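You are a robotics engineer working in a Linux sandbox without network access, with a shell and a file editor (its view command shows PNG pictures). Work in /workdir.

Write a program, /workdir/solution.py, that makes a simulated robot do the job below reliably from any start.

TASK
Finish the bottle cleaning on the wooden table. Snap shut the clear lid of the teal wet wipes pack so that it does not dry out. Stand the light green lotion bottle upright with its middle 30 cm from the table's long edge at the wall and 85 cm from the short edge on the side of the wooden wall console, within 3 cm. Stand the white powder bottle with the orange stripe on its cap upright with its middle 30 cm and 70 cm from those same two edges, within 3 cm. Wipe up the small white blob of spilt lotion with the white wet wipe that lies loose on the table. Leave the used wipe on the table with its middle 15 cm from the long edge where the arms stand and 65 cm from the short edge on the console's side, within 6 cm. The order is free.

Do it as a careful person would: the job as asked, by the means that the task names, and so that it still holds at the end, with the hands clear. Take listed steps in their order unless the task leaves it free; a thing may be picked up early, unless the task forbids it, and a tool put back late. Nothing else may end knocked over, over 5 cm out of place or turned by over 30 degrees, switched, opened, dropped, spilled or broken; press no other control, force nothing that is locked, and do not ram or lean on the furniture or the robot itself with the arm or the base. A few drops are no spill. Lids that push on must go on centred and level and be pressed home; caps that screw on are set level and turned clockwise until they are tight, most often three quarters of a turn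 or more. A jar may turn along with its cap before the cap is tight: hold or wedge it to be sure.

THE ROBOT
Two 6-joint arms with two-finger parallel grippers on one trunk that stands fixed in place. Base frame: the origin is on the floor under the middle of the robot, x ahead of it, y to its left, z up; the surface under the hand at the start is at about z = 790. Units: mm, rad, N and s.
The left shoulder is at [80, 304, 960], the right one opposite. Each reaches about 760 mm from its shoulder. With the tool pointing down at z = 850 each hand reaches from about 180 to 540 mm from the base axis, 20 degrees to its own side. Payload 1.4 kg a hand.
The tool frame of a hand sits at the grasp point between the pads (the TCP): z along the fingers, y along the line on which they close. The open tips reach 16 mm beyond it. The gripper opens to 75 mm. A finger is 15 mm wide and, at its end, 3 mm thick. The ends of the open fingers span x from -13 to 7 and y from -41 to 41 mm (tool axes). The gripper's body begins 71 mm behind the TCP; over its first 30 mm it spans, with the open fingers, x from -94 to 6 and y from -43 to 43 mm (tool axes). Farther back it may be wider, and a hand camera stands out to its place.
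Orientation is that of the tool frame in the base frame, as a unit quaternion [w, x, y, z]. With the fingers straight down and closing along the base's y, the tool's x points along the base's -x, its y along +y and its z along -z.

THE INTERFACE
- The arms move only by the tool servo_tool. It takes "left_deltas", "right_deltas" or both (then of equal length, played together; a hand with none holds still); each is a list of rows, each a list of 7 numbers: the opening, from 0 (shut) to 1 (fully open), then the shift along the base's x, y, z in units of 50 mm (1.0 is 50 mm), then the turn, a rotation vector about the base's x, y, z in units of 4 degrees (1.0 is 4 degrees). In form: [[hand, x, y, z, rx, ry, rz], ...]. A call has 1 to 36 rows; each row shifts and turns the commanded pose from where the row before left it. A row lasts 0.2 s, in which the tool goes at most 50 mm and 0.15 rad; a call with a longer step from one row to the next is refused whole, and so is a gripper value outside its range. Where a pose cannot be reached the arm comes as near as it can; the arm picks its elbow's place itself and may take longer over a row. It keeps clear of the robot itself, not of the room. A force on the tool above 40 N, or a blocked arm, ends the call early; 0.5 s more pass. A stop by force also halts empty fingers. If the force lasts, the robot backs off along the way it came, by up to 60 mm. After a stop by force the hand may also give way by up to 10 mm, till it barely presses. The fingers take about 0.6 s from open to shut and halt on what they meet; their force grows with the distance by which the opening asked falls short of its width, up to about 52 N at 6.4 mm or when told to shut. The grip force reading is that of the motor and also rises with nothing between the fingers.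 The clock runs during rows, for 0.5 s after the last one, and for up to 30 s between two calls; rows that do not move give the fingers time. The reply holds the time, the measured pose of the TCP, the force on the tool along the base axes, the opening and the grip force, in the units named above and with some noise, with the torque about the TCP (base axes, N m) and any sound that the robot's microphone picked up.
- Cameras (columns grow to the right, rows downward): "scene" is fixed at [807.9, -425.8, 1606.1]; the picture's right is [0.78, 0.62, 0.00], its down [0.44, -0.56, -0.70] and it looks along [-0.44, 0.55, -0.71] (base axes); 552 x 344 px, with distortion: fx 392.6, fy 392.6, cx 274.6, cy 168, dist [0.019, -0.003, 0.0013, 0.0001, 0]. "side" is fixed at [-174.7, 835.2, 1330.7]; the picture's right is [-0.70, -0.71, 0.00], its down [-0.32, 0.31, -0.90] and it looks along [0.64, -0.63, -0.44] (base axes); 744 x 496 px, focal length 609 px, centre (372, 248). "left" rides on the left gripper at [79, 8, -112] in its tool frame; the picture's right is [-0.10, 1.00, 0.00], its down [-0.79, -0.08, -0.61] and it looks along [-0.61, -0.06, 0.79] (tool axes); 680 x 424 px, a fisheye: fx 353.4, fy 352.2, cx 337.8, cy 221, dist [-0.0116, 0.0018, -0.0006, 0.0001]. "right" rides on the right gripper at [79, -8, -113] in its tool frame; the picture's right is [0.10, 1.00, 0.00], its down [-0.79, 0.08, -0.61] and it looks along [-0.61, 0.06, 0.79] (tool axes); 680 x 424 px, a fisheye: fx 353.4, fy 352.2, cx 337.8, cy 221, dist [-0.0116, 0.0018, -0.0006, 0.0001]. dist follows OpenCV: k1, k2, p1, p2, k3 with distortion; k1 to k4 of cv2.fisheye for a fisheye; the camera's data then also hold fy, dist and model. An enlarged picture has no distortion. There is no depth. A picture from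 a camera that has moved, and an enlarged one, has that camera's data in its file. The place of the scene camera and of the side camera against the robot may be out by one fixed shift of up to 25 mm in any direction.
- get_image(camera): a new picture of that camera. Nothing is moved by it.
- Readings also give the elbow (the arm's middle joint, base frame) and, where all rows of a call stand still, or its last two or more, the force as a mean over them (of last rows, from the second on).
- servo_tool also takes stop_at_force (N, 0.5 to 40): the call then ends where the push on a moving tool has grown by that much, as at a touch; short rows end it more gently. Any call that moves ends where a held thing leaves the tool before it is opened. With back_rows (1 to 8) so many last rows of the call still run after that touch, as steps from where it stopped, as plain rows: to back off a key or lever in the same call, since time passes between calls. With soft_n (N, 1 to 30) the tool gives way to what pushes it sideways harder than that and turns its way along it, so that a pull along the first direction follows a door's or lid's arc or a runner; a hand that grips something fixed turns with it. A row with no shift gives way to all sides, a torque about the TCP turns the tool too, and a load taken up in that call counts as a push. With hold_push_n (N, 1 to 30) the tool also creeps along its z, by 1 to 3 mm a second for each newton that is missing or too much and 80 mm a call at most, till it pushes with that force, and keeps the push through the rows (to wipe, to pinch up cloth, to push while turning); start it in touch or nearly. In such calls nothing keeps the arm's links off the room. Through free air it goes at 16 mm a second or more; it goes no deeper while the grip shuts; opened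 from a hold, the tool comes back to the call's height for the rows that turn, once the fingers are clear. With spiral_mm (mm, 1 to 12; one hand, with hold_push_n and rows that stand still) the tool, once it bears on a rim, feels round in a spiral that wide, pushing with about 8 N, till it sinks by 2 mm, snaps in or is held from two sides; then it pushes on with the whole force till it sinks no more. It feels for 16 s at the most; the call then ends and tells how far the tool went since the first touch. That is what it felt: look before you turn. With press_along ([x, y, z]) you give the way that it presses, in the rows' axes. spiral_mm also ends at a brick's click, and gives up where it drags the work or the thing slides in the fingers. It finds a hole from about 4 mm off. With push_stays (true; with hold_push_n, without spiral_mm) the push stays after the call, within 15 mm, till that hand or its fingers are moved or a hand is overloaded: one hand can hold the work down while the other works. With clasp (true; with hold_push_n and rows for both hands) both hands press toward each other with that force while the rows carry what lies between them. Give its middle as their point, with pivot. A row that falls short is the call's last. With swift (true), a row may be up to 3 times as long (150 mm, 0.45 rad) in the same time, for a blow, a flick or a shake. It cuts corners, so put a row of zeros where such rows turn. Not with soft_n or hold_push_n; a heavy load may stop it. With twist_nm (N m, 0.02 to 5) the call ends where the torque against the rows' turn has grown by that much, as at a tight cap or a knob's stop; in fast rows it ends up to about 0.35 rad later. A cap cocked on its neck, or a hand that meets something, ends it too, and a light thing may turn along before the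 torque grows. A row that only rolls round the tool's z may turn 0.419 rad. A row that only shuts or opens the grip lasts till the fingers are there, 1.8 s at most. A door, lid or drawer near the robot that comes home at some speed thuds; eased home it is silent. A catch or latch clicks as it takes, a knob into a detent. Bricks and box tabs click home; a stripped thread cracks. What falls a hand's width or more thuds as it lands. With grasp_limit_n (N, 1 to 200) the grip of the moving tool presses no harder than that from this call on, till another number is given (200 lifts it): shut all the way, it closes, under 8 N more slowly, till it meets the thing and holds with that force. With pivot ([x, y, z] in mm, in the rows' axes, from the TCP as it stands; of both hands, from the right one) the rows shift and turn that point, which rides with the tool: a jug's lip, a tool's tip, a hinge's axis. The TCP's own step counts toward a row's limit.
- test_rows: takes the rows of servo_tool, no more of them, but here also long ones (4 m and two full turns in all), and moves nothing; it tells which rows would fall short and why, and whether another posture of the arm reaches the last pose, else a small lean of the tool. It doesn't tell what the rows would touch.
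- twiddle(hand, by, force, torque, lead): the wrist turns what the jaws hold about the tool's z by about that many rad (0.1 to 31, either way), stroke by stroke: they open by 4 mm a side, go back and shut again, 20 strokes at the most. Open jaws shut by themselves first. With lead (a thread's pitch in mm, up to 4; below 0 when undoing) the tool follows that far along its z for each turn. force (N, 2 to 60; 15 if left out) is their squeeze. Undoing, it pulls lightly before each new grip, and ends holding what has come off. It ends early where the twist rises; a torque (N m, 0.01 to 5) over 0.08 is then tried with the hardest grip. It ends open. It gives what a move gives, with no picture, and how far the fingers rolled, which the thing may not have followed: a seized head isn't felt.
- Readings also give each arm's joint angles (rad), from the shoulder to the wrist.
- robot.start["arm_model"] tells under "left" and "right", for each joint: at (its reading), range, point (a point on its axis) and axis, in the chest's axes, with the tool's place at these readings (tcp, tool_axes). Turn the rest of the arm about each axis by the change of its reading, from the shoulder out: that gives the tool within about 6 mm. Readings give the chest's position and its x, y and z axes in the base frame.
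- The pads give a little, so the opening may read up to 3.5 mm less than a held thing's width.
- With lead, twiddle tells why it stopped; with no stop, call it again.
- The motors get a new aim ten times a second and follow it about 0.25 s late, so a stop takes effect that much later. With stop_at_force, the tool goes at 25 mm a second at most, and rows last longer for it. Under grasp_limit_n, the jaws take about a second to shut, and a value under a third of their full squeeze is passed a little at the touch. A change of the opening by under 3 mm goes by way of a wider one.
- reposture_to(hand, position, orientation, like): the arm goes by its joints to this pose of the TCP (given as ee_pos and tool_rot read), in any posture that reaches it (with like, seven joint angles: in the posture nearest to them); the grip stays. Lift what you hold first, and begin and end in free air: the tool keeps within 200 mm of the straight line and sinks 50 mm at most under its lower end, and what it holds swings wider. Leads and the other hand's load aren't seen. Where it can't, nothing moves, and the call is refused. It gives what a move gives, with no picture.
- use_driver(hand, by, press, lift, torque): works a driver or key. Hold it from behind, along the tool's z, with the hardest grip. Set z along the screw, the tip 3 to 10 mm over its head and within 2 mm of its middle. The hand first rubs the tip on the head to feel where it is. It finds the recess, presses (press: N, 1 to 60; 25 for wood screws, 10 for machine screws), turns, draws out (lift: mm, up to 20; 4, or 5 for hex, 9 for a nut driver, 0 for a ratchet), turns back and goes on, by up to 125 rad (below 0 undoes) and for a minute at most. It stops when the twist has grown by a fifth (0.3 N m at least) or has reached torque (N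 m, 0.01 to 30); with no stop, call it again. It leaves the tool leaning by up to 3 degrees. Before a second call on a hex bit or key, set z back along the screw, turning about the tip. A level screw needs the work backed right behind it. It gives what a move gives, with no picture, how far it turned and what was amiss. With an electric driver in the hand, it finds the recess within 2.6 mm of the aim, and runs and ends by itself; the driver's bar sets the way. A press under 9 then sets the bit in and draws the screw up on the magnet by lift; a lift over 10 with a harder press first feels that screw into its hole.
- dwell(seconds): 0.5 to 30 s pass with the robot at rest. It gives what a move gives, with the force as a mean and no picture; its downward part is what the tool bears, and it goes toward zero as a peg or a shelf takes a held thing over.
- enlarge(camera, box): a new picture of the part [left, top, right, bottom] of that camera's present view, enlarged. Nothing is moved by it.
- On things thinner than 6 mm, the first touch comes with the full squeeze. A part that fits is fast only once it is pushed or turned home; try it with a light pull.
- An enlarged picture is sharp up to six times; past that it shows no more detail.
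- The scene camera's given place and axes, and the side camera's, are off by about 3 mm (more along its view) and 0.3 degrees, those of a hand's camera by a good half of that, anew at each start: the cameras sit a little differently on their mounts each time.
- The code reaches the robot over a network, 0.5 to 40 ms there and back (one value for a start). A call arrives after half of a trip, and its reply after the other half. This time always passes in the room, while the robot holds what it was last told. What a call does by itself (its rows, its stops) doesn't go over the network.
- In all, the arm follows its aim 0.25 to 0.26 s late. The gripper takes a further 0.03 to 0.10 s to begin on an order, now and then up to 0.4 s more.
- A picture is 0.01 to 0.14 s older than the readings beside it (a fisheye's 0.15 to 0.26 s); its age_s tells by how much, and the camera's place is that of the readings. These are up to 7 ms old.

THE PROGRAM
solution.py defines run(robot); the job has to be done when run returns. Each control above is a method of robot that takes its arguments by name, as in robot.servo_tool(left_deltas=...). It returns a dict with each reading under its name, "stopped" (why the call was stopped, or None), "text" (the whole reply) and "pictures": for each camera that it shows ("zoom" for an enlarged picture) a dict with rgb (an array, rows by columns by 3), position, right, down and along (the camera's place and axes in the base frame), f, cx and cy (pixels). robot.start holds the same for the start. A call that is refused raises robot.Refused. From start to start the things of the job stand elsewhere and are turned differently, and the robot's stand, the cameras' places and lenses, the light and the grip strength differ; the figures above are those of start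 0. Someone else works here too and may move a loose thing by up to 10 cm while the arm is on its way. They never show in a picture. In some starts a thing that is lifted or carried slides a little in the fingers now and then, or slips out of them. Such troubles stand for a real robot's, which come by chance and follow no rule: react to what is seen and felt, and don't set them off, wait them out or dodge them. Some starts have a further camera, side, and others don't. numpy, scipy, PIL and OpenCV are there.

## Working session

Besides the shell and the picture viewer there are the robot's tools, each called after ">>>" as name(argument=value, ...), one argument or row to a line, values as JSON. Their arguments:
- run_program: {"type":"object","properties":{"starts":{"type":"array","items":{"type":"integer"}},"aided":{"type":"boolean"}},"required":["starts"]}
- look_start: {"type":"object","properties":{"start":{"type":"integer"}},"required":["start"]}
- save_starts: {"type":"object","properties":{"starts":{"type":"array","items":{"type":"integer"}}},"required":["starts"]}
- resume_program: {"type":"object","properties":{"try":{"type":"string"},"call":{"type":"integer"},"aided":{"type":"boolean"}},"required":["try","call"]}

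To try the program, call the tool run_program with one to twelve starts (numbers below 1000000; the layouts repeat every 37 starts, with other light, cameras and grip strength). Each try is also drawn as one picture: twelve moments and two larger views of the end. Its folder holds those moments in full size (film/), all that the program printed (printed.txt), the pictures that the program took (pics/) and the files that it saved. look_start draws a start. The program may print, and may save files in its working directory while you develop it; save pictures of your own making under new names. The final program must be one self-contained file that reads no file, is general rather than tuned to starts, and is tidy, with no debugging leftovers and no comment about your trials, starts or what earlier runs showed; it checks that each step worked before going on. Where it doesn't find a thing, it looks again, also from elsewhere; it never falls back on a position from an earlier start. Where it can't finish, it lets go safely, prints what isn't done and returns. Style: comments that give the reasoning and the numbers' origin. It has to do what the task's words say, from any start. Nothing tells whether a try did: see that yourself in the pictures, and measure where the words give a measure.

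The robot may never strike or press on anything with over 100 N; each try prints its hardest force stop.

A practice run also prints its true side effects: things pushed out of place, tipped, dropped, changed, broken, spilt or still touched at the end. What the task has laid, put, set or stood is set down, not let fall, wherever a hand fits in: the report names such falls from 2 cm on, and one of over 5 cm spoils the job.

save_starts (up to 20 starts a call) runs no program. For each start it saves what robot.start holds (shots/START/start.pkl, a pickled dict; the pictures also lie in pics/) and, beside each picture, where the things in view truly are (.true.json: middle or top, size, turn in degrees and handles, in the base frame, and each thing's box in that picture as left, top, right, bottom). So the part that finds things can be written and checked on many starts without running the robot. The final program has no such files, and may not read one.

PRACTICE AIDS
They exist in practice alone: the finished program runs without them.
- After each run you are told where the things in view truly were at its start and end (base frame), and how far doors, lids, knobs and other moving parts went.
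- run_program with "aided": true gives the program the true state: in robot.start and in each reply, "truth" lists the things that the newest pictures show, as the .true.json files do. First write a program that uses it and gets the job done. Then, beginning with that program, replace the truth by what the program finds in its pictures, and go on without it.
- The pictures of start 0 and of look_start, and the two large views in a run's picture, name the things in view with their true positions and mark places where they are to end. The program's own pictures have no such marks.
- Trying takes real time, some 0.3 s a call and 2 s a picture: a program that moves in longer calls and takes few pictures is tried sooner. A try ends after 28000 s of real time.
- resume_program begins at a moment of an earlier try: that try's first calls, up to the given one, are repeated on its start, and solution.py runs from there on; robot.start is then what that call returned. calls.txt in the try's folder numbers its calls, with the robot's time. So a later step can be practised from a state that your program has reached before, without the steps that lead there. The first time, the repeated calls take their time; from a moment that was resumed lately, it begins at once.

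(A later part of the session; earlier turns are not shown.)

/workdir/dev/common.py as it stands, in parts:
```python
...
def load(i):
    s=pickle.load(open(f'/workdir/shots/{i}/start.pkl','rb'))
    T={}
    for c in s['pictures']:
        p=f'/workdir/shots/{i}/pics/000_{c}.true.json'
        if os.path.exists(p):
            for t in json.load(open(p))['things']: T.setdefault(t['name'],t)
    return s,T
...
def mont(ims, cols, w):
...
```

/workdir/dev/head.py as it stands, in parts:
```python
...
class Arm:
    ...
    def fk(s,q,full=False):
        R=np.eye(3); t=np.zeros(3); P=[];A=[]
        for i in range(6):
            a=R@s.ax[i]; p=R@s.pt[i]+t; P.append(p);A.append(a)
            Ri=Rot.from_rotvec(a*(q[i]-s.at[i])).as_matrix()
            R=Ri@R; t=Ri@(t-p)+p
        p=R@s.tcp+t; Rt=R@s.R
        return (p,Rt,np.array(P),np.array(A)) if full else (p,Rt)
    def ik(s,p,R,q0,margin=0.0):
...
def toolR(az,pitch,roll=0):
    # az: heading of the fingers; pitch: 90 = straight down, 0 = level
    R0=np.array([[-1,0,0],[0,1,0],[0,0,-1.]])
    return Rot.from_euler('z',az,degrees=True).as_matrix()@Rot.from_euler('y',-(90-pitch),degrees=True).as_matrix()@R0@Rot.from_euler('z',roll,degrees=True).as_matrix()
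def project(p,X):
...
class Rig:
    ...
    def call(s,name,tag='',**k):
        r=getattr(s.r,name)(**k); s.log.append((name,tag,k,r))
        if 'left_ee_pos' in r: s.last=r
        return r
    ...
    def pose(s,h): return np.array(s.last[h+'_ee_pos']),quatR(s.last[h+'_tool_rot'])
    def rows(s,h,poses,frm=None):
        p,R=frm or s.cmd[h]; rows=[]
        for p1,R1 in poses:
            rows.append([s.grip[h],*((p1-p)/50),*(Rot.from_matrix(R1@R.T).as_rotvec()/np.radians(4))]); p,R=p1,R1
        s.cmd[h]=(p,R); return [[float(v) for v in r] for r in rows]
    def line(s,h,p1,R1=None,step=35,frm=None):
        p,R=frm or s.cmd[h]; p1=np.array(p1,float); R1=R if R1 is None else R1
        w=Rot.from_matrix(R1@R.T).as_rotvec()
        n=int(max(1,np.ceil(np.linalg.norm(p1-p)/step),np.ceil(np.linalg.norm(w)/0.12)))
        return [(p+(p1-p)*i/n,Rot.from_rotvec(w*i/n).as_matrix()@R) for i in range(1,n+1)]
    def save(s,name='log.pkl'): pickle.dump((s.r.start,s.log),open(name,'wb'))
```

>>> run_program(
  starts=[2],
  aided=true,
)

```text
start 2: the program ran to its end; ended at 8 s after 12 calls; force stops 0; side effects: none; picture: runs/004_start2/film.png
truly, at the start (base frame, mm): wipes lid middle [439.0, -471.0, 845.0], turned to 163.2 degrees (shut 0.0, open 172.0); lotion bottle middle [271.0, 176.0, 877.0], turned -90.0 degrees; wooden table top [600.0, 150.0, 790.0], turned -90.0 degrees; powder bottle middle [482.0, 248.0, 863.0], turned -90.0 degrees; wet wipe middle [324.0, -166.0, 794.0], its own corners [[263.0, -141.0, 793.0], [383.0, -154.0, 790.0], [388.0, -114.0, 790.0], [278.0, -125.0, 790.0]], 49% lying open; flip lid middle [271.0, 176.0, 969.0], turned to -0.0 degrees (shut 0.0, open 150.0); bottle cap middle [482.0, 248.0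, 940.0], turned -90.0 degrees; wet wipes pack middle [447.0, -408.0, 812.0], turned -7.0 degrees
truly, at the end (base frame, mm): wipes lid middle [439.0, -471.0, 845.0], turned to 163.2 degrees (shut 0.0, open 172.0); lotion bottle middle [271.0, 176.0, 877.0], turned -90.0 degrees; wooden table top [600.0, 150.0, 790.0], turned -90.0 degrees; powder bottle middle [482.0, 248.0, 863.0], turned -90.0 degrees; wet wipe middle [324.0, -166.0, 794.0], its own corners [[263.0, -141.0, 793.0], [383.0, -154.0, 790.0], [388.0, -114.0, 790.0], [278.0, -125.0, 790.0]], 49% lying open; flip lid middle [271.0, 176.0, 969.0], turned to -0.0 degrees (shut 0.0, open 150.0); bottle cap middle [482.0, 248.0, 940.0], turned -90.0 degrees; wet wipes pack middle [447.0, -408.0, 812.0], turned -7.0 degrees
truly, parts that move: wipes lid turns from 0 (shut) to 172 (open) degrees: 163.2 at the start, 163.2 to 163.2 on the way, 163.2 at the end; flip lid turns from 0 (shut) to 150 (open) degrees: -0 at the start, -0 to -0 on the way, -0 at the end
_torque', 'left_width', 'left_grasp_force', 'left_joint angles', 'left_elbow', 'right_ee_pos', 'right_tool_rot', 'right_ft_force', 'right_ft_torque', 'right_width', 'right_grasp_force', 'right_joint angles', 'right_elbow', "left joints allow a turn about the tool's z of", 'chest position', 'chest axes', 'truth', 'pictures']
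[397.8, 99.6, 1052.3] 2.3
[397.9, 99.6, 1052.3] 3.0
[397.9, 99.6, 1052.4] 3.8
taken ['stopped', 'text', 'taken', 'truth', 'pictures']
4.96 times; it has an f, cx and cy of its own ['stopped', 'text', '4.96 times; it has an f, cx and cy of its own', 'truth', 'pictures'] {'position': array([ 637.1,  681.5, 1928. ]), 'right': array([-0.96,  0.27,  0.  ]), 'down': array([ 0.21,  0.76, -0.62]), 'along': array([-0.17, -0.6 , -0.79]), 'f': 2225.9, 'cx': 892.5, 'cy': 336.7, 'age_s': 0.039, 'rgb': (347, 552, 3)}
{'position': array([ 637.1,  681.5, 1928. ]), 'right': array([-0.96,  0.27,  0.  ]), 'down': array([ 0.21,  0.76, -0.62]), 'along': array([-0.17, -0.6 , -0.79]), 'f': 452.0, 'cx': 274.6, 'cy': 169.4, 'age_s': 0.026, 'rgb': (347, 552, 3)}
{'position': array([ 285.3,  108. , 1129.9]), 'right': array([0.09, 1.  , 0.03]), 'down': array([ 0.53, -0.08,  0.84]), 'along': array([ 0.84, -0.06, -0.54]), 'f': 775.3, 'cx': 333.8, 'cy': 368.6, 'age_s': 0.192, 'rgb': (680, 680, 3)}
left hand would fall short: row 1 (row 1: joint 4 at its end (1 is at the shoulder); short by 347.0 mm and 0.0 rad; no clear posture reaches the last pose from here) ['stopped', 'text', 'left hand would fall short', 'truth', 'pictures']
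go [ 500  100 1050] -> [ 1.1 -0.9 -4.6] [0.41 0.59 0.32] None [] 5.4 1.7 [4.0, -3.4, 1.9]
go [ 400  100 1050] -> [0.3 0.  1.6] [-0.34 -0.39 -0.06] None [] 6.9 2.5 [2.2, 0.1, 0.6]
time_s: 8.4
left_ee_pos: [400.3, 99.9, 1051.5]
left_tool_rot: [0.177, 0.0, 0.984, -0.003]
left_ft_force: [-2.0, 2.4, -2.2]
left_mean force: [-2.0, 1.97, -2.18]
left_ft_torque: [-0.07, -0.03, -0.04]
left_width: 74.8
left_grasp_force: 0.0
left_joint angles: [0.552, 0.394, 0.0, 1.052, 1.384, 1.749, 0.522]
left_elbow: [167.1, 235.1, 1205.3]
right_ee_pos: [226.4, -499.3, 1011.0]
right_tool_rot: [-0.002, 0.002, 1.0, -0.004]
right_ft_force: [-0.3, 0.6, -0.4]
right_mean force: [0.19, 0.04, -0.16]
right_ft_torque: [0.02, -0.02, -0.02]
right_width: 75.1
right_grasp_force: 0.0
right_joint angles: [-0.754, 0.068, 0.0, 1.632, 1.436, 1.58, -0.75]
right_elbow: [86.8, -326.5, 1222.4]
chest position: [-0.1, 0.1, 959.9]
chest axes: [[1.0, 0.0, 0.0], [0.0, 1.0, 0.0], [0.0, 0.0, 1.0]]
```

```bash
cd /workdir; ls -R runs/004_start2 | head -40; head -40 runs/004_start2/printed.txt | cut -c1-400; cat runs/004_start2/calls.txt | cut -c1-200
```

```text
runs/004_start2:
calls.txt
film
film.png
log.pkl
pics
printed.txt
solution.py

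runs/004_start2/film:
00_0s.png
01_0s.png
02_0s.png
03_5s.png
04_5s.png
05_5s.png
06_5s.png
07_5s.png
08_5s.png
09_8s.png
10_8s.png
11_8s.png

runs/004_start2/pics:
000_left.json
000_left.png
000_right.json
000_right.png
000_scene.json
000_scene.png
000_side.json
000_side.png
005_left.json
005_left.png
006_zoom.json
006_zoom.png
007_zoom.json
007_zoom.png
008_zoom.json
008_zoom.png
['Refused', 'start']
go [ 400  100 1050] -> [-2.2 -0.5  2.2] [-0.21  0.08 -0.15] None [] 1.6 1.8 [-7.1, 3.5, -4.9]
time_s: 1.6
left_ee_pos: [397.8, 99.5, 1052.2]
left_tool_rot: [0.173, 0.001, 0.985, -0.002]
left_ft_force: [-7.1, 3.5, -4.9]
left_ft_torque: [-0.04, -0.04, 0.03]
left_width: 74.8
left_grasp_force: 0.0
left_joint angles: [0.555, 0.396, 0.0, 1.047, 1.396, 1.747, 0.527]
left_elbow: [164.1, 236.5, 1204.9]
right_ee_pos: [226.4, -499.2, 1011.0]
right_tool_rot: [-0.002, 0.002, 1.0, -0.004]
right_ft_force: [0.7, -0.6, 0.4]
right_ft_torque: [0.0, 0.03, 0.01]
right_width: 75.1
right_grasp_force: 0.0
right_joint angles: [-0.754, 0.068, 0.0, 1.632, 1.436, 1.58, -0.75]
right_elbow: [86.8, -326.5, 1222.4]
left joints allow a turn about the tool's z of: [2.618, -1.571]
chest position: [-0.1, 0.1, 959.9]
chest axes: [[1.0, 0.0, 0.0], [0.0, 1.0, 0.0], [0.0, 0.0, 1.0]]
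['stopped', 'text', 'time_s', 'left_ee_pos', 'left_tool_rot', 'left_ft_force', 'left_ft_torque', 'left_width', 'left_grasp_force', 'left_joint angles', 'left_elbow', 'right_ee_pos', 'right_tool_rot', 'right_ft_force', 'right_ft_torque', 'right_width', 'right_grasp_force', 'right_joint angles', 'right_elbow', "left joints allow a turn about the tool's z of", 'chest position', 'chest axes', 'truth',
[397.8, 99.6, 1052.3] 2.3
[397.9, 99.6, 1052.3] 3.0
[397.9, 99.6, 1052.4] 3.8
taken ['stopped', 'text', 'taken', 'truth', 'pictures']
4.96 times; it has an f, cx and cy of its own ['stopped', 'text', '4.96 times; it has an f, cx and cy of its own', 'truth', 'pictures'] {'position': array([ 637.1,  681.5, 1928. ]), 'right': array([-0.96,  0.27,  0.  ]), 'down': array([ 0.21,  0.76, -0.62]), 'along': array([-0.17, -0.6 , -0.79]), 'f': 2225.9, 'cx': 892.5, 'cy': 336.7, 'age_s': 0.039, 'rgb': (347, 552, 3)}
{'position': array([ 637.1,  681.5, 1928. ]), 'right': array([-0.96,  0.27,  0.  ]), 'down': array([ 0.21,  0.76, -0.62]), 'along': array([-0.17, -0.6 , -0.79]), 'f': 452.0, 'cx': 274.6, 'cy': 169.4, 'age_s': 0.026, 'rgb': (347, 552, 3)}
{'position': array([ 285.3,  108. , 1129.9]), 'right': array([0.09, 1.  , 0.03]), 'down': array([ 0.53, -0.08,  0.84]), 'along': array([ 0.84, -0.06, -0.54]), 'f': 775.3, 'cx': 333.8, 'cy': 368.6, 'age_s': 0.192, 'rgb': (680, 680, 3)}
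left hand would fall short: row 1 (row 1: joint 4 at its end (1 is at the shoulder); short by 347.0 mm and 0.0 rad; no clear posture reaches the last pose from here) ['stopped', 'text', 'left hand would fall short', 'truth', 'pictures']
go [ 500  100 1050] -> [ 1.1 -0.9 -4.6] [0.41 0.59 0.32] None [] 5.4 1.7 [4.0, -3.4, 1.9]
go [ 400  100 1050] -> [0.3 0.  1.6] [-0.34 -0.39 -0.06] None [] 6.9 2.5 [2.2, 0.1, 0.6]
time_s: 8.4
left_ee_pos: [400.3, 99.9, 1051.5]
left_tool_rot: [0.177, 0.0, 0.984, -0.003]
left_ft_force: [-2.0, 2.4, -2.2]
left_mean force: [-2.0, 1.97, -2.18]
left_ft_torque: [-0.07, -0.03, -0.04]
left_width: 74.8
1 1.6 s servo_tool
2 2.3 s servo_tool
3 3.0 s servo_tool
4 3.8 s servo_tool
5 3.8 s get_image
6 3.8 s enlarge
7 3.8 s enlarge
8 3.8 s enlarge
9 3.9 s test_rows
10 5.4 s servo_tool
11 6.9 s servo_tool
12 8.4 s dwell
```

```bash
cd /workdir; cat >> dev/head.py <<'EOF'
    def jpath(s,h,q1,step=35):
        a=s.arm[h]; p,R=s.cmd[h]; q0,_=a.ik(p,R,s.q(h))
        n=2
        while True:
            P=[a.fk(q0+(q1-q0)*i/n) for i in range(n+1)]
            if all(np.linalg.norm(P[i+1][0]-P[i][0])<step and Rot.from_matrix(P[i+1][1]@P[i][1].T).magnitude()<0.12 for i in range(n)): return P[1:]
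            n+=max(1,n//4)
    def play(s,h,poses,hold=0,**k):
        poses=poses+[poses[-1]]*hold
        for i in range(0,len(poses),36):
            r=s.call('servo_tool',**{h+'_deltas':s.rows(h,poses[i:i+36])},**k)
            if r['stopped']: print('STOP',r['stopped']); break
        return r
    def pic(s,cam,tag='',box=None):
        r=s.call('get_image',tag,camera=cam) if box is None else s.call('enlarge',tag,camera=cam,box=[int(round(b)) for b in box])
        s.log[-1]=s.log[-1]+(s.last,)
        return r['pictures'][cam if box is None else 'zoom']
    def zoom_at(s,cam,X,half,tag=''):
        p=s.r.start['pictures'][cam]; uv=project(p,X); d=np.linalg.norm(np.array(X)-p['position']); w=half*p['f']/d
        H,W=p['rgb'].shape[:2]
        box=[max(0,uv[0]-w),max(0,uv[1]-w),min(W,uv[0]+w),min(H,uv[1]+w)]
        if box[2]-box[0]<20 or box[3]-box[1]<20: return None
        return s.pic(cam,tag,box)
    def truth(s,r=None): return {t['name']:t for t in (r or s.r.start)['truth']}
EOF
cat dev/head.py > solution.py; cat >> solution.py <<'EOF'
def run(robot):
    g=Rig(robot); rng=np.random.default_rng(int(abs(robot.start['pictures']['scene']['position'][0])))
    def tiles():
        for u in range(3):
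            for v in range(3): g.pic('scene','tile',[u*184,v*114,u*184+184,v*114+115])
    home={h:g.q(h) for h in g.arm}
    park={'left':np.array([-0.3,-0.5,1.9,1.3,1.57,0]),'right':np.array([-0.9,-0.2,1.7,1.4,1.57,0])}
    g.play('left',g.line('left',g.cmd['left'][0]+[0,0,30]))
    g.play('right',g.line('right',[350,-330,1020]))
    g.play('right',g.jpath('right',park['right']))
    tiles()
    for h,ylo,yhi in(('left',60,330),('right',-260,100)):
        a=g.arm[h]; n=0
        while n<16:
            p=np.array([rng.uniform(300,740),rng.uniform(ylo,yhi),rng.uniform(900,1040)])
            base=np.degrees(np.arctan2(p[1]-a.pt[0][1],p[0]-60))
            R=toolR(base+rng.uniform(-70,70),rng.uniform(15,90),rng.uniform(-15,15))
            q,e=a.ik(p,R,[-np.radians(base)*(1 if h=='left' else -1),0.5,1.5,1.0,1.57,0],0.08)
            if e>1: continue
            path=g.jpath(h,q)
            bad=False
            for pp,RR in path:
                for t in ([0,0,16],[79,0,-112],[-44,0,-100],[-44,0,-200]):
                    x=pp+RR@t
                    if x[2]<870 or (x[2]<1040 and x[1]>410 and h=='left') or x[0]>800: bad=True
                    if h=='left' and x[1]<0 or h=='right' and x[1]>150: bad=True
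            if bad: continue
            r=g.play(h,path,hold=1); pp,RR=g.pose(h)
            print(h,n,p,pp-p,np.degrees(Rot.from_matrix(RR@R.T).as_rotvec()),r[h+'_ft_force'])
            g.pic(h,'cal')
            if n%4==0:
                for c in('scene','side'): g.zoom_at(c,pp+RR@[-20,0,-70],150,'grip'+h)
            n+=1
        if h=='left':
            g.play(h,g.line(h,[g.cmd[h][0][0]*0.5+200,g.cmd[h][0][1],1060])); g.play(h,g.jpath(h,a.ik(np.array([310,368,1060.]),toolR(0,75),home[h])[0]))
    g.save()
EOF
```

```text
(no output)
```

>>> run_program(
  starts=[0,37,74,111],
  aided=true,
)

```text
start 0: the program ran to its end; ended at 108 s after 94 calls; force stops 0; side effects: none; picture: runs/005_start0/film.png
truly, at the start (base frame, mm): wipes lid middle [439.0, -171.0, 845.0], turned to 163.2 degrees (shut 0.0, open 172.0); lotion bottle middle [281.0, 527.0, 877.0], turned -90.0 degrees; wooden table top [600.0, 450.0, 790.0], turned -90.0 degrees; powder bottle middle [407.0, 623.0, 863.0], turned -90.0 degrees; wet wipe middle [324.0, 134.0, 794.0], its own corners [[263.0, 159.0, 793.0], [383.0, 146.0, 790.0], [388.0, 186.0, 790.0], [278.0, 175.0, 790.0]], 49% lying open; flip lid middle [281.0, 527.0, 969.0], turned to -0.0 degrees (shut 0.0, open 150.0); wet wipes pack middle [447.0, -108.0, 812.0], turned -7.0 degrees; bottle cap middle [407.0, 623.0, 940.0], turned -90.0 degrees
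truly, at the end (base frame, mm): wipes lid middle [439.0, -171.0, 845.0], turned to 163.2 degrees (shut 0.0, open 172.0); lotion bottle middle [281.0, 527.0, 877.0], turned -90.0 degrees; wooden table top [600.0, 450.0, 790.0], turned -90.0 degrees; powder bottle middle [407.0, 623.0, 863.0], turned -90.0 degrees; wet wipe middle [324.0, 134.0, 794.0], its own corners [[263.0, 159.0, 793.0], [383.0, 146.0, 790.0], [388.0, 186.0, 790.0], [278.0, 175.0, 790.0]], 49% lying open; flip lid middle [281.0, 527.0, 969.0], turned to -0.0 degrees (shut 0.0, open 150.0); wet wipes pack middle [447.0, -108.0, 812.0], turned -7.0 degrees; bottle cap middle [407.0, 623.0, 940.0], turned -90.0 degrees
truly, parts that move: wipes lid turns from 0 (shut) to 172 (open) degrees: 163.2 at the start, 163.2 to 163.2 on the way, 163.2 at the end; flip lid turns from 0 (shut) to 150 (open) degrees: -0 at the start, -0 to -0 on the way, -0 at the end
0.57 -15.06] [0.31 0.84 0.18] [5.2, -2.7, -0.5]
left 5 [533.33 181.83 985.24] [ -1.43  -1.53 -17.64] [ 0.17  0.68 -0.53] [-1.7, 0.5, -2.2]
left 6 [ 476.03  288.31 1008.01] [ -0.43   0.19 -15.81] [ 0.65  0.35 -0.21] [-0.8, -0.3, -0.9]
left 7 [513.83 228.23 998.85] [-1.63  0.37 -8.45] [-0.09 -0.57 -0.4 ] [-6.0, 2.1, -2.9]
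left 8 [ 564.04   78.1  1030.15] [-2.64  3.1  -8.85] [0.01 0.28 0.43] [-10.5, 6.7, -5.3]
left 9 [440.2  281.4  926.03] [  2.1    0.5  -12.13] [ 0.58  0.02 -0.29] [5.0, -1.0, -0.2]
left 10 [ 522.72  116.44 1018.23] [ -0.02  -0.84 -15.93] [-0.15  0.79 -0.23] [1.0, 0.2, -1.4]
left 11 [ 462.03   78.19 1008.26] [  2.57   0.71 -11.66] [0.22 0.28 0.61] [3.3, -1.7, 0.6]
left 12 [ 430.    151.3  1008.13] [ -0.3   -0.7  -15.13] [0.2  0.6  0.32] [0.5, -1.2, -0.5]
left 13 [688.93 101.06 928.79] [-0.83  2.74 -6.39] [ 0.18 -0.49 -0.29] [-8.8, 1.8, -0.8]
left 14 [ 457.24  252.25 1007.12] [  2.36  -0.65 -11.12] [ 0.01  0.19 -0.34] [2.5, -1.5, 0.1]
left 15 [ 456.41  236.76 1033.88] [-0.81  0.64 -8.68] [ 0.79 -0.36 -0.3 ] [-3.1, 1.8, -1.5]
right 0 [ 662.97 -152.99  952.18] [-2.17 -1.21  1.72] [ 0.04  0.32 -0.31] [0.7, -0.1, 0.7]
right 1 [ 693.19 -181.9   926.55] [-1.69  2.1   5.45] [ 0.37 -0.59  0.34] [-6.6, -0.3, -0.4]
right 2 [ 323.16 -106.98  970.55] [ 0.94  0.78 -1.85] [0.18 0.58 0.17] [0.8, 1.2, -0.2]
right 3 [ 320.95 -123.36  990.96] [0.85 0.26 0.64] [-0.28  0.22  0.09] [1.1, 2.3, 1.9]
right 4 [553.44 -42.29 920.87] [-3.24 -1.81 -0.27] [-0.36  0.71 -0.61] [-4.2, -1.3, 1.0]
right 5 [311.75  70.34 973.1 ] [0.75 0.06 0.3 ] [ 0.53  0.3  -0.36] [-1.0, -1.8, -1.3]
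right 6 [ 552.34 -222.21  955.17] [0.06 0.71 2.43] [ 0.18 -0.06  0.62] [-2.6, -0.9, -0.5]
right 7 [ 339.88  -91.52 1019.61] [ 2.82 -0.88 -2.11] [-0.45 -0.23 -0.25] [4.4, 2.1, 2.3]
right 8 [ 430.29 -119.54  929.43] [ 1.01 -0.46 -2.13] [-0.49  0.62 -0.34] [3.4, 1.4, 0.0]
right 9 [ 407.94 -231.25 1024.9 ] [-0.94 -1.85 -1.9 ] [ 0.43  0.76 -0.01] [-1.3, -3.6, -1.6]
right 10 [ 554.88 -200.61  962.77] [-3.28 -0.59  0.63] [-0.11  0.39 -0.13] [-4.4, 0.0, -1.8]
right 11 [ 474.52 -256.67  953.98] [ 3.68  0.77 -1.88] [-0.06 -0.31  0.5 ] [1.0, -0.2, 0.2]
right 12 [ 494.57 -206.32 1035.61] [ 1.23 -0.28 -3.01] [-0.11  0.73 -0.14] [7.2, -1.1, 2.2]
right 13 [341.71 -68.79 910.04] [ 1.59  0.89 -1.24] [ 0.31 -0.02  0.46] [2.6, 2.5, -0.3]
right 14 [613.28   3.   962.77] [-2.28  0.2   3.33] [-0.21  0.48  0.35] [-6.2, -3.8, -0.5]
right 15 [ 627.44 -106.62  907.22] [2.56 0.22 4.78] [ 0.32 -0.92 -0.23] [-1.7, -1.2, -0.5]

start 37: the program ran to its end; ended at 104 s after 94 calls; force stops 0; side effects: none; picture: runs/005_start37/film.png
truly, at the start (base frame, mm): wipes lid middle [439.0, -171.0, 845.0], turned to 163.2 degrees (shut 0.0, open 172.0); lotion bottle middle [281.0, 527.0, 877.0], turned -90.0 degrees; wooden table top [600.0, 450.0, 790.0], turned -90.0 degrees; powder bottle middle [407.0, 623.0, 863.0], turned -90.0 degrees; wet wipe middle [324.0, 134.0, 794.0], its own corners [[263.0, 159.0, 793.0], [383.0, 146.0, 790.0], [388.0, 186.0, 790.0], [278.0, 175.0, 790.0]], 49% lying open; wet wipes pack middle [447.0, -108.0, 812.0], turned -7.0 degrees; flip lid middle [281.0, 527.0, 969.0], turned to -0.0 degrees (shut 0.0, open 150.0); bottle cap middle [407.0, 623.0, 940.0], turned -90.0 degrees
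truly, at the end (base frame, mm): wipes lid middle [439.0, -171.0, 845.0], turned to 163.2 degrees (shut 0.0, open 172.0); lotion bottle middle [281.0, 527.0, 877.0], turned -90.0 degrees; wooden table top [600.0, 450.0, 790.0], turned -90.0 degrees; powder bottle middle [407.0, 623.0, 863.0], turned -90.0 degrees; wet wipe middle [324.0, 134.0, 794.0], its own corners [[263.0, 159.0, 793.0], [383.0, 146.0, 790.0], [388.0, 186.0, 790.0], [278.0, 175.0, 790.0]], 49% lying open; flip lid middle [281.0, 527.0, 969.0], turned to -0.0 degrees (shut 0.0, open 150.0); wet wipes pack middle [447.0, -108.0, 812.0], turned -7.0 degrees; bottle cap middle [407.0, 623.0, 940.0], turned -90.0 degrees
truly, parts that move: wipes lid turns from 0 (shut) to 172 (open) degrees: 163.2 at the start, 163.2 to 163.2 on the way, 163.2 at the end; flip lid turns from 0 (shut) to 150 (open) degrees: -0 at the start, -0 to -0 on the way, -0 at the end
2  211.32 915.26] [ 2.2  -0.22 -9.96] [-0.28 -0.11 -0.36] [5.0, -3.0, -0.2]
left 5 [ 303.04  167.41 1018.71] [ 1.16  0.89 -9.21] [-0.11 -0.24  0.6 ] [0.7, 0.2, 1.9]
left 6 [377.65 164.69 986.43] [ -2.05  -0.89 -10.43] [ 0.01 -0.04 -0.47] [-3.1, 1.7, -2.2]
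left 7 [560.38 288.36 963.62] [-1.48  1.04 -6.92] [ 0.46 -0.46 -0.21] [-12.5, 0.8, -5.0]
left 8 [ 661.92  157.46 1019.56] [-1.52  3.04 -3.96] [-0.36 -0.11  0.52] [-2.4, 0.9, 0.8]
left 9 [346.24 116.97 901.82] [  1.96   0.23 -11.92] [-0.01  0.16 -0.41] [4.3, -0.7, 0.4]
left 10 [451.48 238.81 910.89] [ -4.08  -0.91 -11.69] [ 0.18  0.53 -0.68] [-4.8, 2.0, 0.9]
left 11 [511.15 259.03 969.22] [ -2.75  -0.83 -10.42] [-0.14  0.09  0.2 ] [-1.0, 0.5, 1.0]
left 12 [428.52 140.3  985.51] [ 0.58  3.   -9.01] [-0.03 -0.35  0.64] [-5.1, 0.9, -3.0]
left 13 [526.13 187.83 923.28] [-3.73  2.37 -9.08] [-0.09  0.01 -0.09] [-4.6, 1.7, -0.2]
left 14 [376.2   62.54 933.98] [  2.9    1.76 -13.48] [0.55 0.46 0.25] [4.0, 1.1, 0.0]
left 15 [ 409.32   60.23 1007.74] [  0.88   1.17 -12.24] [ 0.19  0.25 -0.37] [3.1, -0.8, 0.1]
right 0 [ 336.04 -166.24  941.41] [ 1.46 -0.56  0.49] [ 0.02  0.25 -0.35] [2.1, -2.0, 1.8]
right 1 [ 327.72  -89.91 1002.31] [-0.52 -2.29 -2.01] [-0.16 -0.04 -0.59] [-1.0, -0.3, -1.1]
right 2 [ 636.54  -74.75 1024.25] [-1.04 -1.75  4.15] [ 0.05 -0.16  0.2 ] [-0.3, 0.0, 0.9]
right 3 [499.65  55.4  984.38] [ 1.65  1.4  -4.08] [-0.49  0.32 -0.37] [3.8, 1.2, -0.7]
right 4 [ 406.28 -141.44 1002.9 ] [0.52 1.94 0.1 ] [-0.16 -0.39  0.65] [5.5, 2.7, 0.9]
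right 5 [404.18  65.53 996.08] [-1.48 -1.83  1.42] [-0.16 -0.16  0.38] [0.3, -1.7, 0.5]
right 6 [ 489.09 -234.65 1034.1 ] [ 0.21 -2.05  1.2 ] [-0.3  -0.34 -0.52] [-2.1, 0.3, 0.1]
right 7 [556.41 -96.17 962.44] [-0.61 -1.23  4.36] [0.1  0.09 0.29] [-4.1, -1.4, -0.5]
right 8 [519.5  -12.47 965.18] [ 0.1  -0.13 -6.28] [-0.02  1.03  0.02] [3.6, 4.1, 1.5]
right 9 [394.18  12.72 949.46] [ 2.52 -2.42  1.44] [ 0.06 -0.45 -0.5 ] [-7.6, -7.6, -4.8]
right 10 [ 380.79 -240.71 1001.15] [1.01 1.11 2.05] [ 0.01  0.13 -0.14] [2.2, 1.0, 1.1]
right 11 [478.55  37.56 960.31] [0.05 0.34 2.59] [0.62 0.2  0.21] [-1.9, -5.1, -0.2]
right 12 [545.03   5.54 954.17] [ 0.77 -0.14 -7.97] [-0.92  0.53 -0.47] [4.6, 4.9, 0.6]
right 13 [ 385.78    1.27 1008.41] [ 0.92  0.33 -6.31] [-0.73  0.39 -0.09] [-1.2, -0.3, -1.5]
right 14 [ 343.16 -215.32  959.76] [ 1.54  0.22 -1.16] [-0.55  0.46 -0.48] [2.8, -0.2, 1.7]
right 15 [ 487.74 -126.03 1018.59] [-3.64 -2.67 -1.09] [-0.38  0.34  0.15] [-3.7, -1.0, -1.3]

start 74: the program ran to its end; ended at 115 s after 94 calls; force stops 0; side effects: none; picture: runs/005_start74/film.png
truly, at the start (base frame, mm): wipes lid middle [439.0, -171.0, 845.0], turned to 163.2 degrees (shut 0.0, open 172.0); lotion bottle middle [281.0, 527.0, 877.0], turned -90.0 degrees; wooden table top [600.0, 450.0, 790.0], turned -90.0 degrees; powder bottle middle [407.0, 623.0, 863.0], turned -90.0 degrees; wet wipe middle [324.0, 134.0, 794.0], its own corners [[263.0, 159.0, 793.0], [383.0, 146.0, 790.0], [388.0, 186.0, 790.0], [278.0, 175.0, 790.0]], 49% lying open; wet wipes pack middle [447.0, -108.0, 812.0], turned -7.0 degrees; flip lid middle [281.0, 527.0, 969.0], turned to -0.0 degrees (shut 0.0, open 150.0); bottle cap middle [407.0, 623.0, 940.0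], turned -90.0 degrees
truly, at the end (base frame, mm): wipes lid middle [439.0, -171.0, 845.0], turned to 163.2 degrees (shut 0.0, open 172.0); lotion bottle middle [281.0, 527.0, 877.0], turned -90.0 degrees; wooden table top [600.0, 450.0, 790.0], turned -90.0 degrees; powder bottle middle [407.0, 623.0, 863.0], turned -90.0 degrees; wet wipe middle [324.0, 134.0, 794.0], its own corners [[263.0, 159.0, 793.0], [383.0, 146.0, 790.0], [388.0, 186.0, 790.0], [278.0, 175.0, 790.0]], 49% lying open; flip lid middle [281.0, 527.0, 969.0], turned to -0.0 degrees (shut 0.0, open 150.0); wet wipes pack middle [447.0, -108.0, 812.0], turned -7.0 degrees; bottle cap middle [407.0, 623.0, 940.0], turned -90.0 degrees
truly, parts that move: wipes lid turns from 0 (shut) to 172 (open) degrees: 163.2 at the start, 163.2 to 163.2 on the way, 163.2 at the end; flip lid turns from 0 (shut) to 150 (open) degrees: -0 at the start, -0 to -0 on the way, -0 at the end
526.61 286.7  974.15] [-2.41 -1.8  -5.95] [-0.12 -0.33 -0.69] [-6.1, -0.1, -1.8]
left 5 [ 399.5   238.19 1022.52] [ -0.6    2.41 -10.22] [0.01 0.36 0.73] [1.9, 0.5, 0.7]
left 6 [ 344.22  193.09 1005.5 ] [-1.82  1.01 -9.  ] [-0.5   0.22  0.5 ] [-2.4, 0.6, -2.1]
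left 7 [723.69 287.93 916.38] [-1.99 -2.33 -5.38] [ 0.06 -0.08 -0.41] [-4.3, 0.7, 1.5]
left 8 [470.89 273.37 934.5 ] [  0.01   1.73 -11.1 ] [ 0.06  0.28 -0.2 ] [1.5, 0.7, -1.1]
left 9 [537.25 307.94 934.59] [ 0.45 -0.24 -5.29] [ 0.45 -0.88  0.37] [-0.9, -0.4, 0.0]
left 10 [555.23 120.52 930.05] [ -0.13   1.68 -12.55] [ 0.4   0.54 -0.15] [0.3, 0.8, 0.3]
left 11 [486.59 288.06 992.86] [  0.31   2.14 -15.26] [-0.15  0.71  0.29] [-0.3, -0.4, -1.5]
left 12 [599.36 260.91 980.36] [-2.76  0.89 -6.76] [ 0.06  0.18 -0.09] [2.1, -0.5, 1.2]
left 13 [368.26 285.67 980.69] [ 1.94 -0.57 -9.99] [ 0.41 -0.34  0.28] [4.4, -0.4, 1.5]
left 14 [431.09 255.06 929.52] [-0.49  0.94 -5.62] [ 0.21 -0.4   0.12] [-1.4, -0.3, 0.9]
left 15 [500.43 306.09 975.17] [ -0.03  -0.49 -11.17] [ 0.07  0.6  -0.42] [3.8, 0.4, 0.3]
right 0 [312.91 -75.41 988.45] [ 0.69 -1.29  3.25] [-0.46  0.02 -0.56] [0.6, -0.6, 2.3]
right 1 [456.64 -98.3  950.77] [-1.34 -1.3   1.43] [0.36 0.3  0.16] [-2.7, -2.6, -0.7]
right 2 [ 366.   -160.57 1004.46] [1.4  0.67 0.64] [-0.26 -0.48 -0.3 ] [1.9, 2.2, 1.0]
right 3 [ 572.63 -163.29  900.73] [-2.03 -0.11  5.37] [-0.01 -0.36 -0.26] [-6.9, -2.4, -0.6]
right 4 [522.4   22.75 963.28] [ 1.9  -2.15 -6.68] [-0.55  1.01 -0.64] [4.0, 2.6, 1.0]
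right 5 [ 450.37 -162.95  958.98] [ 1.53  1.75 -4.78] [-0.13  0.37  0.27] [2.7, 2.8, -0.8]
right 6 [ 413.42 -214.18  943.11] [-2.42 -0.42 -5.41] [-0.53  0.67  0.2 ] [1.2, 0.4, -1.0]
right 7 [589.54 -32.49 931.57] [-1.04 -0.31  4.13] [0.68 0.13 0.29] [-1.1, -2.3, 0.7]
right 8 [ 514.66 -219.7   935.26] [ 1.54 -1.2  -3.16] [ 0.13  0.41 -0.28] [3.2, 1.1, 0.0]
right 9 [ 348.66  -32.19 1015.04] [-2.16 -0.41 -5.54] [-0.01  0.46  0.37] [0.1, -0.4, -2.0]
right 10 [341.31  52.38 956.76] [-0.71 -0.38  4.34] [ 0.14 -0.33 -0.39] [-2.1, -0.4, 1.4]
right 11 [366.03 -14.31 935.88] [ 0.07  0.01 -2.58] [-0.34  0.52  0.37] [3.9, 1.7, 1.3]
right 12 [ 393.45 -132.04  915.97] [-0.75 -0.06 -0.67] [-0.38  0.26  0.17] [2.4, 2.9, -1.0]
right 13 [556.13  68.63 945.39] [-1.33 -1.13  5.41] [ 0.59 -0.37 -0.19] [-5.2, -4.5, -1.3]
right 14 [ 561.09 -221.92  915.46] [-0.29  0.52 -3.76] [-0.22  0.6  -0.69] [5.5, 0.5, -1.2]
right 15 [ 468.61 -215.2   976.84] [ 1.49 -0.8  -1.14] [ 0.02 -0.06  0.22] [3.2, 1.8, 0.2]

start 111: the program ran to its end; ended at 100 s after 94 calls; force stops 0; side effects: none; picture: runs/005_start111/film.png
truly, at the start (base frame, mm): wipes lid middle [439.0, -171.0, 845.0], turned to 163.2 degrees (shut 0.0, open 172.0); lotion bottle middle [281.0, 527.0, 877.0], turned -90.0 degrees; wooden table top [600.0, 450.0, 790.0], turned -90.0 degrees; powder bottle middle [407.0, 623.0, 863.0], turned -90.0 degrees; wet wipe middle [324.0, 134.0, 794.0], its own corners [[263.0, 159.0, 793.0], [383.0, 146.0, 790.0], [388.0, 186.0, 790.0], [278.0, 175.0, 790.0]], 49% lying open; wet wipes pack middle [447.0, -108.0, 812.0], turned -7.0 degrees; flip lid middle [281.0, 527.0, 969.0], turned to -0.0 degrees (shut 0.0, open 150.0); bottle cap middle [407.0,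 623.0, 940.0], turned -90.0 degrees
truly, at the end (base frame, mm): wipes lid middle [439.0, -171.0, 845.0], turned to 163.2 degrees (shut 0.0, open 172.0); lotion bottle middle [281.0, 527.0, 877.0], turned -90.0 degrees; wooden table top [600.0, 450.0, 790.0], turned -90.0 degrees; powder bottle middle [407.0, 623.0, 863.0], turned -90.0 degrees; wet wipe middle [324.0, 134.0, 794.0], its own corners [[263.0, 159.0, 793.0], [383.0, 146.0, 790.0], [388.0, 186.0, 790.0], [278.0, 175.0, 790.0]], 49% lying open; wet wipes pack middle [447.0, -108.0, 812.0], turned -7.0 degrees; flip lid middle [281.0, 527.0, 969.0], turned to -0.0 degrees (shut 0.0, open 150.0); bottle cap middle [407.0, 623.0, 940.0], turned -90.0 degrees
truly, parts that move: wipes lid turns from 0 (shut) to 172 (open) degrees: 163.2 at the start, 163.2 to 163.2 on the way, 163.2 at the end; flip lid turns from 0 (shut) to 150 (open) degrees: -0 at the start, -0 to -0 on the way, -0 at the end
93.28 1028.98] [-0.72  2.12 -3.88] [ 0.34 -0.43  0.15] [-0.9, 0.9, -0.5]
left 5 [423.23 321.03 961.73] [ 0.77 -0.83 -9.13] [0.03 0.32 0.37] [3.5, 0.2, 0.0]
left 6 [324.37 108.57 923.07] [ 0.03 -0.17 -9.07] [ 0.2   0.44 -0.05] [1.3, -1.3, 2.9]
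left 7 [504.46 306.45 954.75] [-0.86 -1.45 -9.95] [ 0.02 -0.35  0.44] [-4.3, -0.3, -0.9]
left 8 [313.74  93.02 962.05] [ 2.26 -1.42 -9.15] [-0.38 -0.11 -0.41] [2.7, -1.6, -0.2]
left 9 [ 380.46  300.08 1005.46] [ -1.86  -2.08 -10.76] [-0.35  0.5  -0.39] [-1.8, 1.7, -1.3]
left 10 [325.68 239.02 940.15] [ 0.62  0.78 -8.55] [0.17 0.14 0.01] [2.4, 0.3, 0.0]
left 11 [529.21 135.05 940.16] [-0.51  0.75 -6.96] [-0.21 -0.28 -0.26] [-4.6, 3.0, -1.9]
left 12 [492.42 122.75 975.48] [  0.78  -1.15 -13.48] [0.18 0.55 0.13] [1.1, -2.3, 0.6]
left 13 [ 603.    241.44 1022.11] [-2.    0.96 -8.31] [-0.09 -0.09  0.33] [-5.1, -0.1, -1.4]
left 14 [351.66 107.27 929.55] [ 2.64  0.83 -6.55] [0.47 0.26 0.13] [3.2, -1.0, -0.2]
left 15 [597.37 317.61 970.86] [ 0.63 -2.01 -3.96] [-0.28 -0.78  0.04] [-5.1, -0.5, -1.5]
right 0 [ 525.25 -157.87 1007.92] [-1.45 -2.03  1.88] [-0.09  0.25 -0.21] [-4.1, -0.8, 1.3]
right 1 [ 600.08 -149.12  931.95] [-0.48 -0.58  6.15] [-0.11 -0.32  0.26] [-0.7, -0.5, 2.4]
right 2 [ 482.99  -14.81 1039.59] [ 0.21 -0.59 -7.89] [-0.19  0.59 -0.49] [0.4, 0.8, -1.1]
right 3 [ 525.95   36.77 1039.05] [-2.25 -0.87  1.45] [-0.3   0.09  0.12] [-1.8, -0.9, 0.6]
right 4 [ 469.14 -160.65 1015.89] [ 2.66 -0.15 -3.09] [-0.36  0.23 -0.45] [-0.4, 1.1, -0.7]
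right 5 [443.91 -46.19 903.45] [ 0.19 -1.01  1.35] [ 0.42 -0.45  0.31] [-4.4, -2.1, -0.6]
right 6 [ 489.42   38.59 1029.54] [-0.52 -2.99 -9.24] [-0.84  1.14 -0.44] [-3.9, -2.5, -3.4]
right 7 [ 524.27 -162.3  1021.2 ] [ 1.03 -2.   -8.1 ] [-0.65  0.42  0.04] [0.1, 0.7, -2.1]
right 8 [ 414.48 -138.32  932.81] [1.32 0.72 2.89] [ 0.5  -0.49 -0.19] [-4.0, -2.1, -0.9]
right 9 [340.   -44.34 970.37] [-0.1   1.04 -2.37] [-0.51  0.46  0.23] [1.3, 2.2, 0.8]
right 10 [ 397.99 -151.74  981.28] [ 0.91 -0.36 -0.98] [ 0.1   0.15 -0.49] [2.7, 1.3, 1.0]
right 11 [ 613.5  -178.24  959.59] [-1.9   0.84  1.01] [-0.21 -0.59  0.47] [-5.3, -1.2, -0.2]
right 12 [615.98 -73.87 922.52] [-2.88 -0.73 -3.12] [-0.29  1.03  0.57] [5.2, 1.5, 1.3]
right 13 [300.42  85.87 984.05] [ 1.98  0.73 -3.45] [-0.36  0.38 -0.75] [2.6, 3.0, 0.6]
right 14 [ 531.65 -130.92  948.53] [-1.85  0.92  0.77] [-0.08 -0.33 -0.63] [-4.7, 0.0, -2.0]
right 15 [ 532.26 -171.19  942.4 ] [-0.26  0.09 -5.  ] [-0.06  0.84  0.1 ] [1.4, 0.4, -1.1]
```

```bash
cd /workdir/dev; cat > a1.py <<'EOF'
from common import *
st,log=pickle.load(open('/workdir/runs/005_start0/log.pkl','rb'))
print([k for k in log[0][3] if k not in log[1][3]], [ (k,log[0][3][k]) for k in log[0][3] if k not in log[1][3]], log[0][3]['left_ee_pos'])
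ims=[]
for n in (0,37,74,111):
    st,log=pickle.load(open(f'/workdir/runs/005_start{n}/log.pkl','rb'))
    for e in log:
        if e[1].startswith('grip') and e[2]['camera']=='side':
            ims.append(e[3]['pictures']['zoom']['rgb'][...,::-1])
print(len(ims))
ims=[cv2.resize(np.clip(255*(i/255.)**0.6,0,255).astype(np.uint8),(400,400)) for i in ims if 0.8<i.shape[0]/i.shape[1]<1.25]
cv2.imwrite('a1.png',mont(ims[:12],4,400))
EOF
python3 a1.py
```

```text
['left hand out of reach, approached as far as the arm can', "left joints allow a turn about the tool's z of"] [('left hand out of reach, approached as far as the arm can', 'row 1 (row 1: joint 4 at its end (1 is at the shoulder); short by 10.0 mm and 0.0 rad)'), ("left joints allow a turn about the tool's z of", [1.92, -2.443])] [309.6, 368.0, 1032.1]
32Traceback (most recent call last):
  File "/workdir/dev/a1.py", line 12, in <module>
    cv2.imwrite('a1.png',mont(ims[:12],4,400))
                         ~~~~^^^^^^^^^^^^^^^^
  File "/workdir/dev/common.py", line 34, in mont
    h=max(i.shape[0] for i in ims)
ValueError: max() iterable argument is empty
```

View /workdir/dev/a1.png

```text
The path /workdir/dev/a1.png does not exist. Please provide a valid path.
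```

```bash
cd /workdir/dev; sed -i 's/^ims=\[cv2.resize(np.clip.*/print(ims[0].shape); ims=[np.clip(255*(i\/255.)**0.6,0,255).astype(np.uint8) for i in ims]/; s/ims\[:12\],4,400/ims[::2][:12],4,420/' a1.py; python3 a1.py | tail -1
```

```text
(496, 744, 3)
```

View /workdir/dev/a1.png

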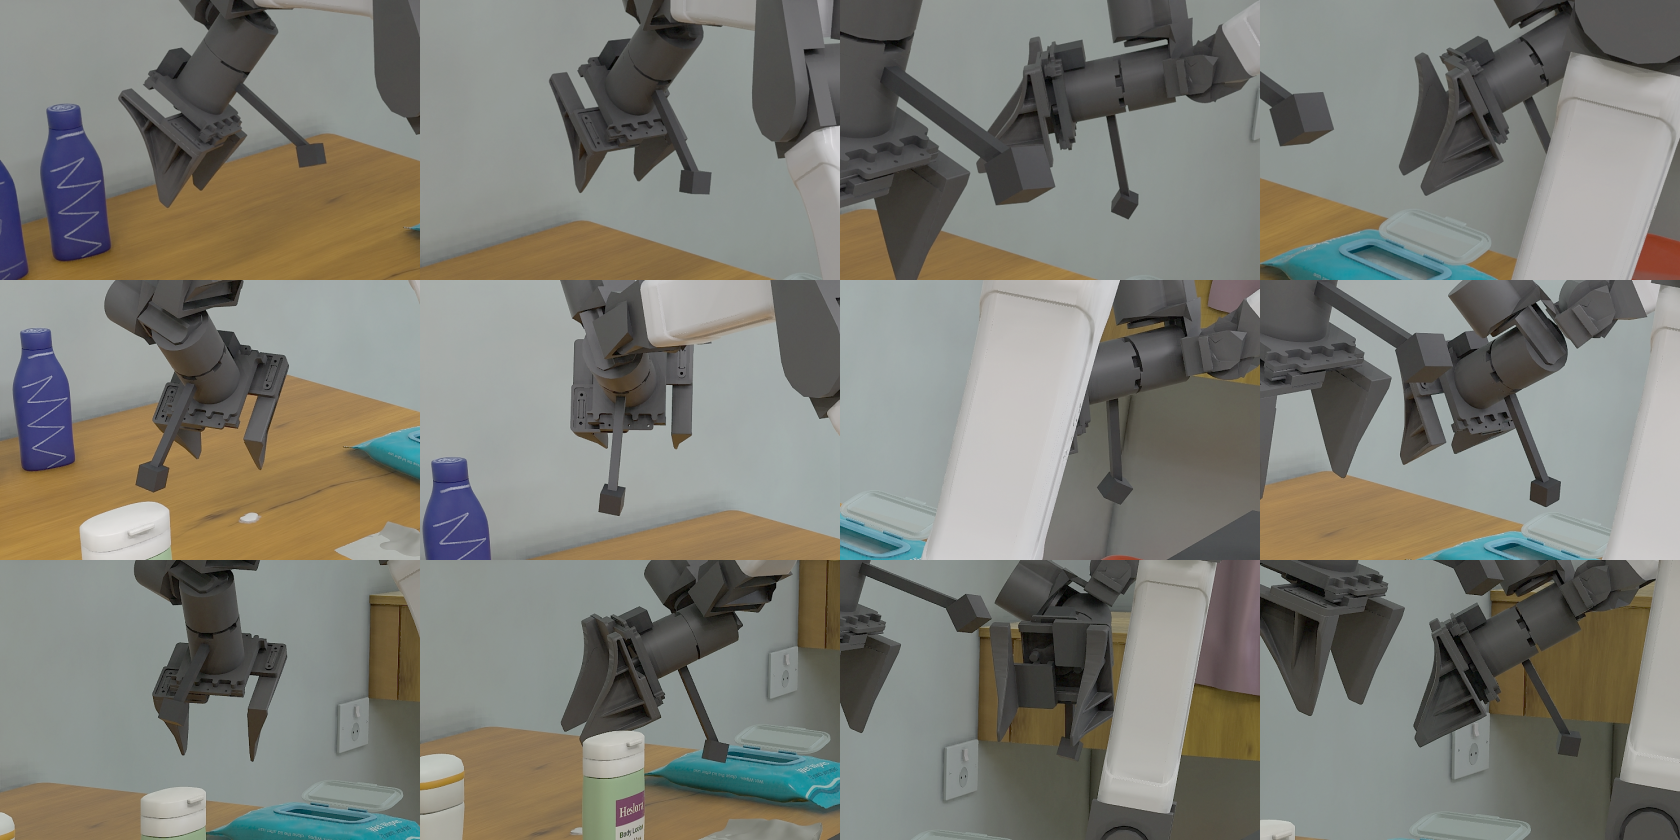

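```bash
cd /workdir/dev; cat > a2.py <<'EOF'
from common import *
def runlog(path):
    st,log=pickle.load(open(path+'/log.pkl','rb')); return st,log
def tilemap(tiles,x0,x1,y0,y1,res):
    out=None
    for p in tiles:
        xs=np.arange(x1,x0,-res); ys=np.arange(y1,y0,-res)
        X,Y=np.meshgrid(xs,ys,indexing='ij')
        uv=project(p,np.stack([X,Y,np.full_like(X,790)],-1)).astype(np.float32)
        H,W=p['rgb'].shape[:2]
        ok=(uv[...,0]>0)&(uv[...,1]>0)&(uv[...,0]<W-1)&(uv[...,1]<H-1)
        im=cv2.remap(p['rgb'],uv[...,0],uv[...,1],cv2.INTER_LINEAR)
        if out is None: out=np.zeros_like(im)
        out[ok]=im[ok]
    return out
def hp(im,s1,s2):
    g=np.log(im[...,0].astype(np.float32)+im[...,1]+8)
    return cv2.GaussianBlur(g,(0,0),s1)-cv2.GaussianBlur(g,(0,0),s2)
if __name__=='__main__':
    st,log=runlog('/workdir/runs/005_start74')
    tiles=[e[3]['pictures']['zoom'] for e in log if e[1]=='tile']
    m=tilemap(tiles,180,1020,-320,800,1.4)
    cal=[e[3]['pictures']['left'] for e in log if e[1]=='cal' and e[2]['camera']=='left']
    o=tilemap([cal[7]],180,1020,-320,800,1.4)
    f=lambda im: cv2.cvtColor(np.clip(128+hp(im,1,8)*1500,0,255).astype(np.uint8),cv2.COLOR_GRAY2BGR)
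    cv2.imwrite('a2.png',mont([m[...,::-1],f(m),o[...,::-1],f(o)],2,800))
EOF
python3 a2.py
```

```text
(no output)
```

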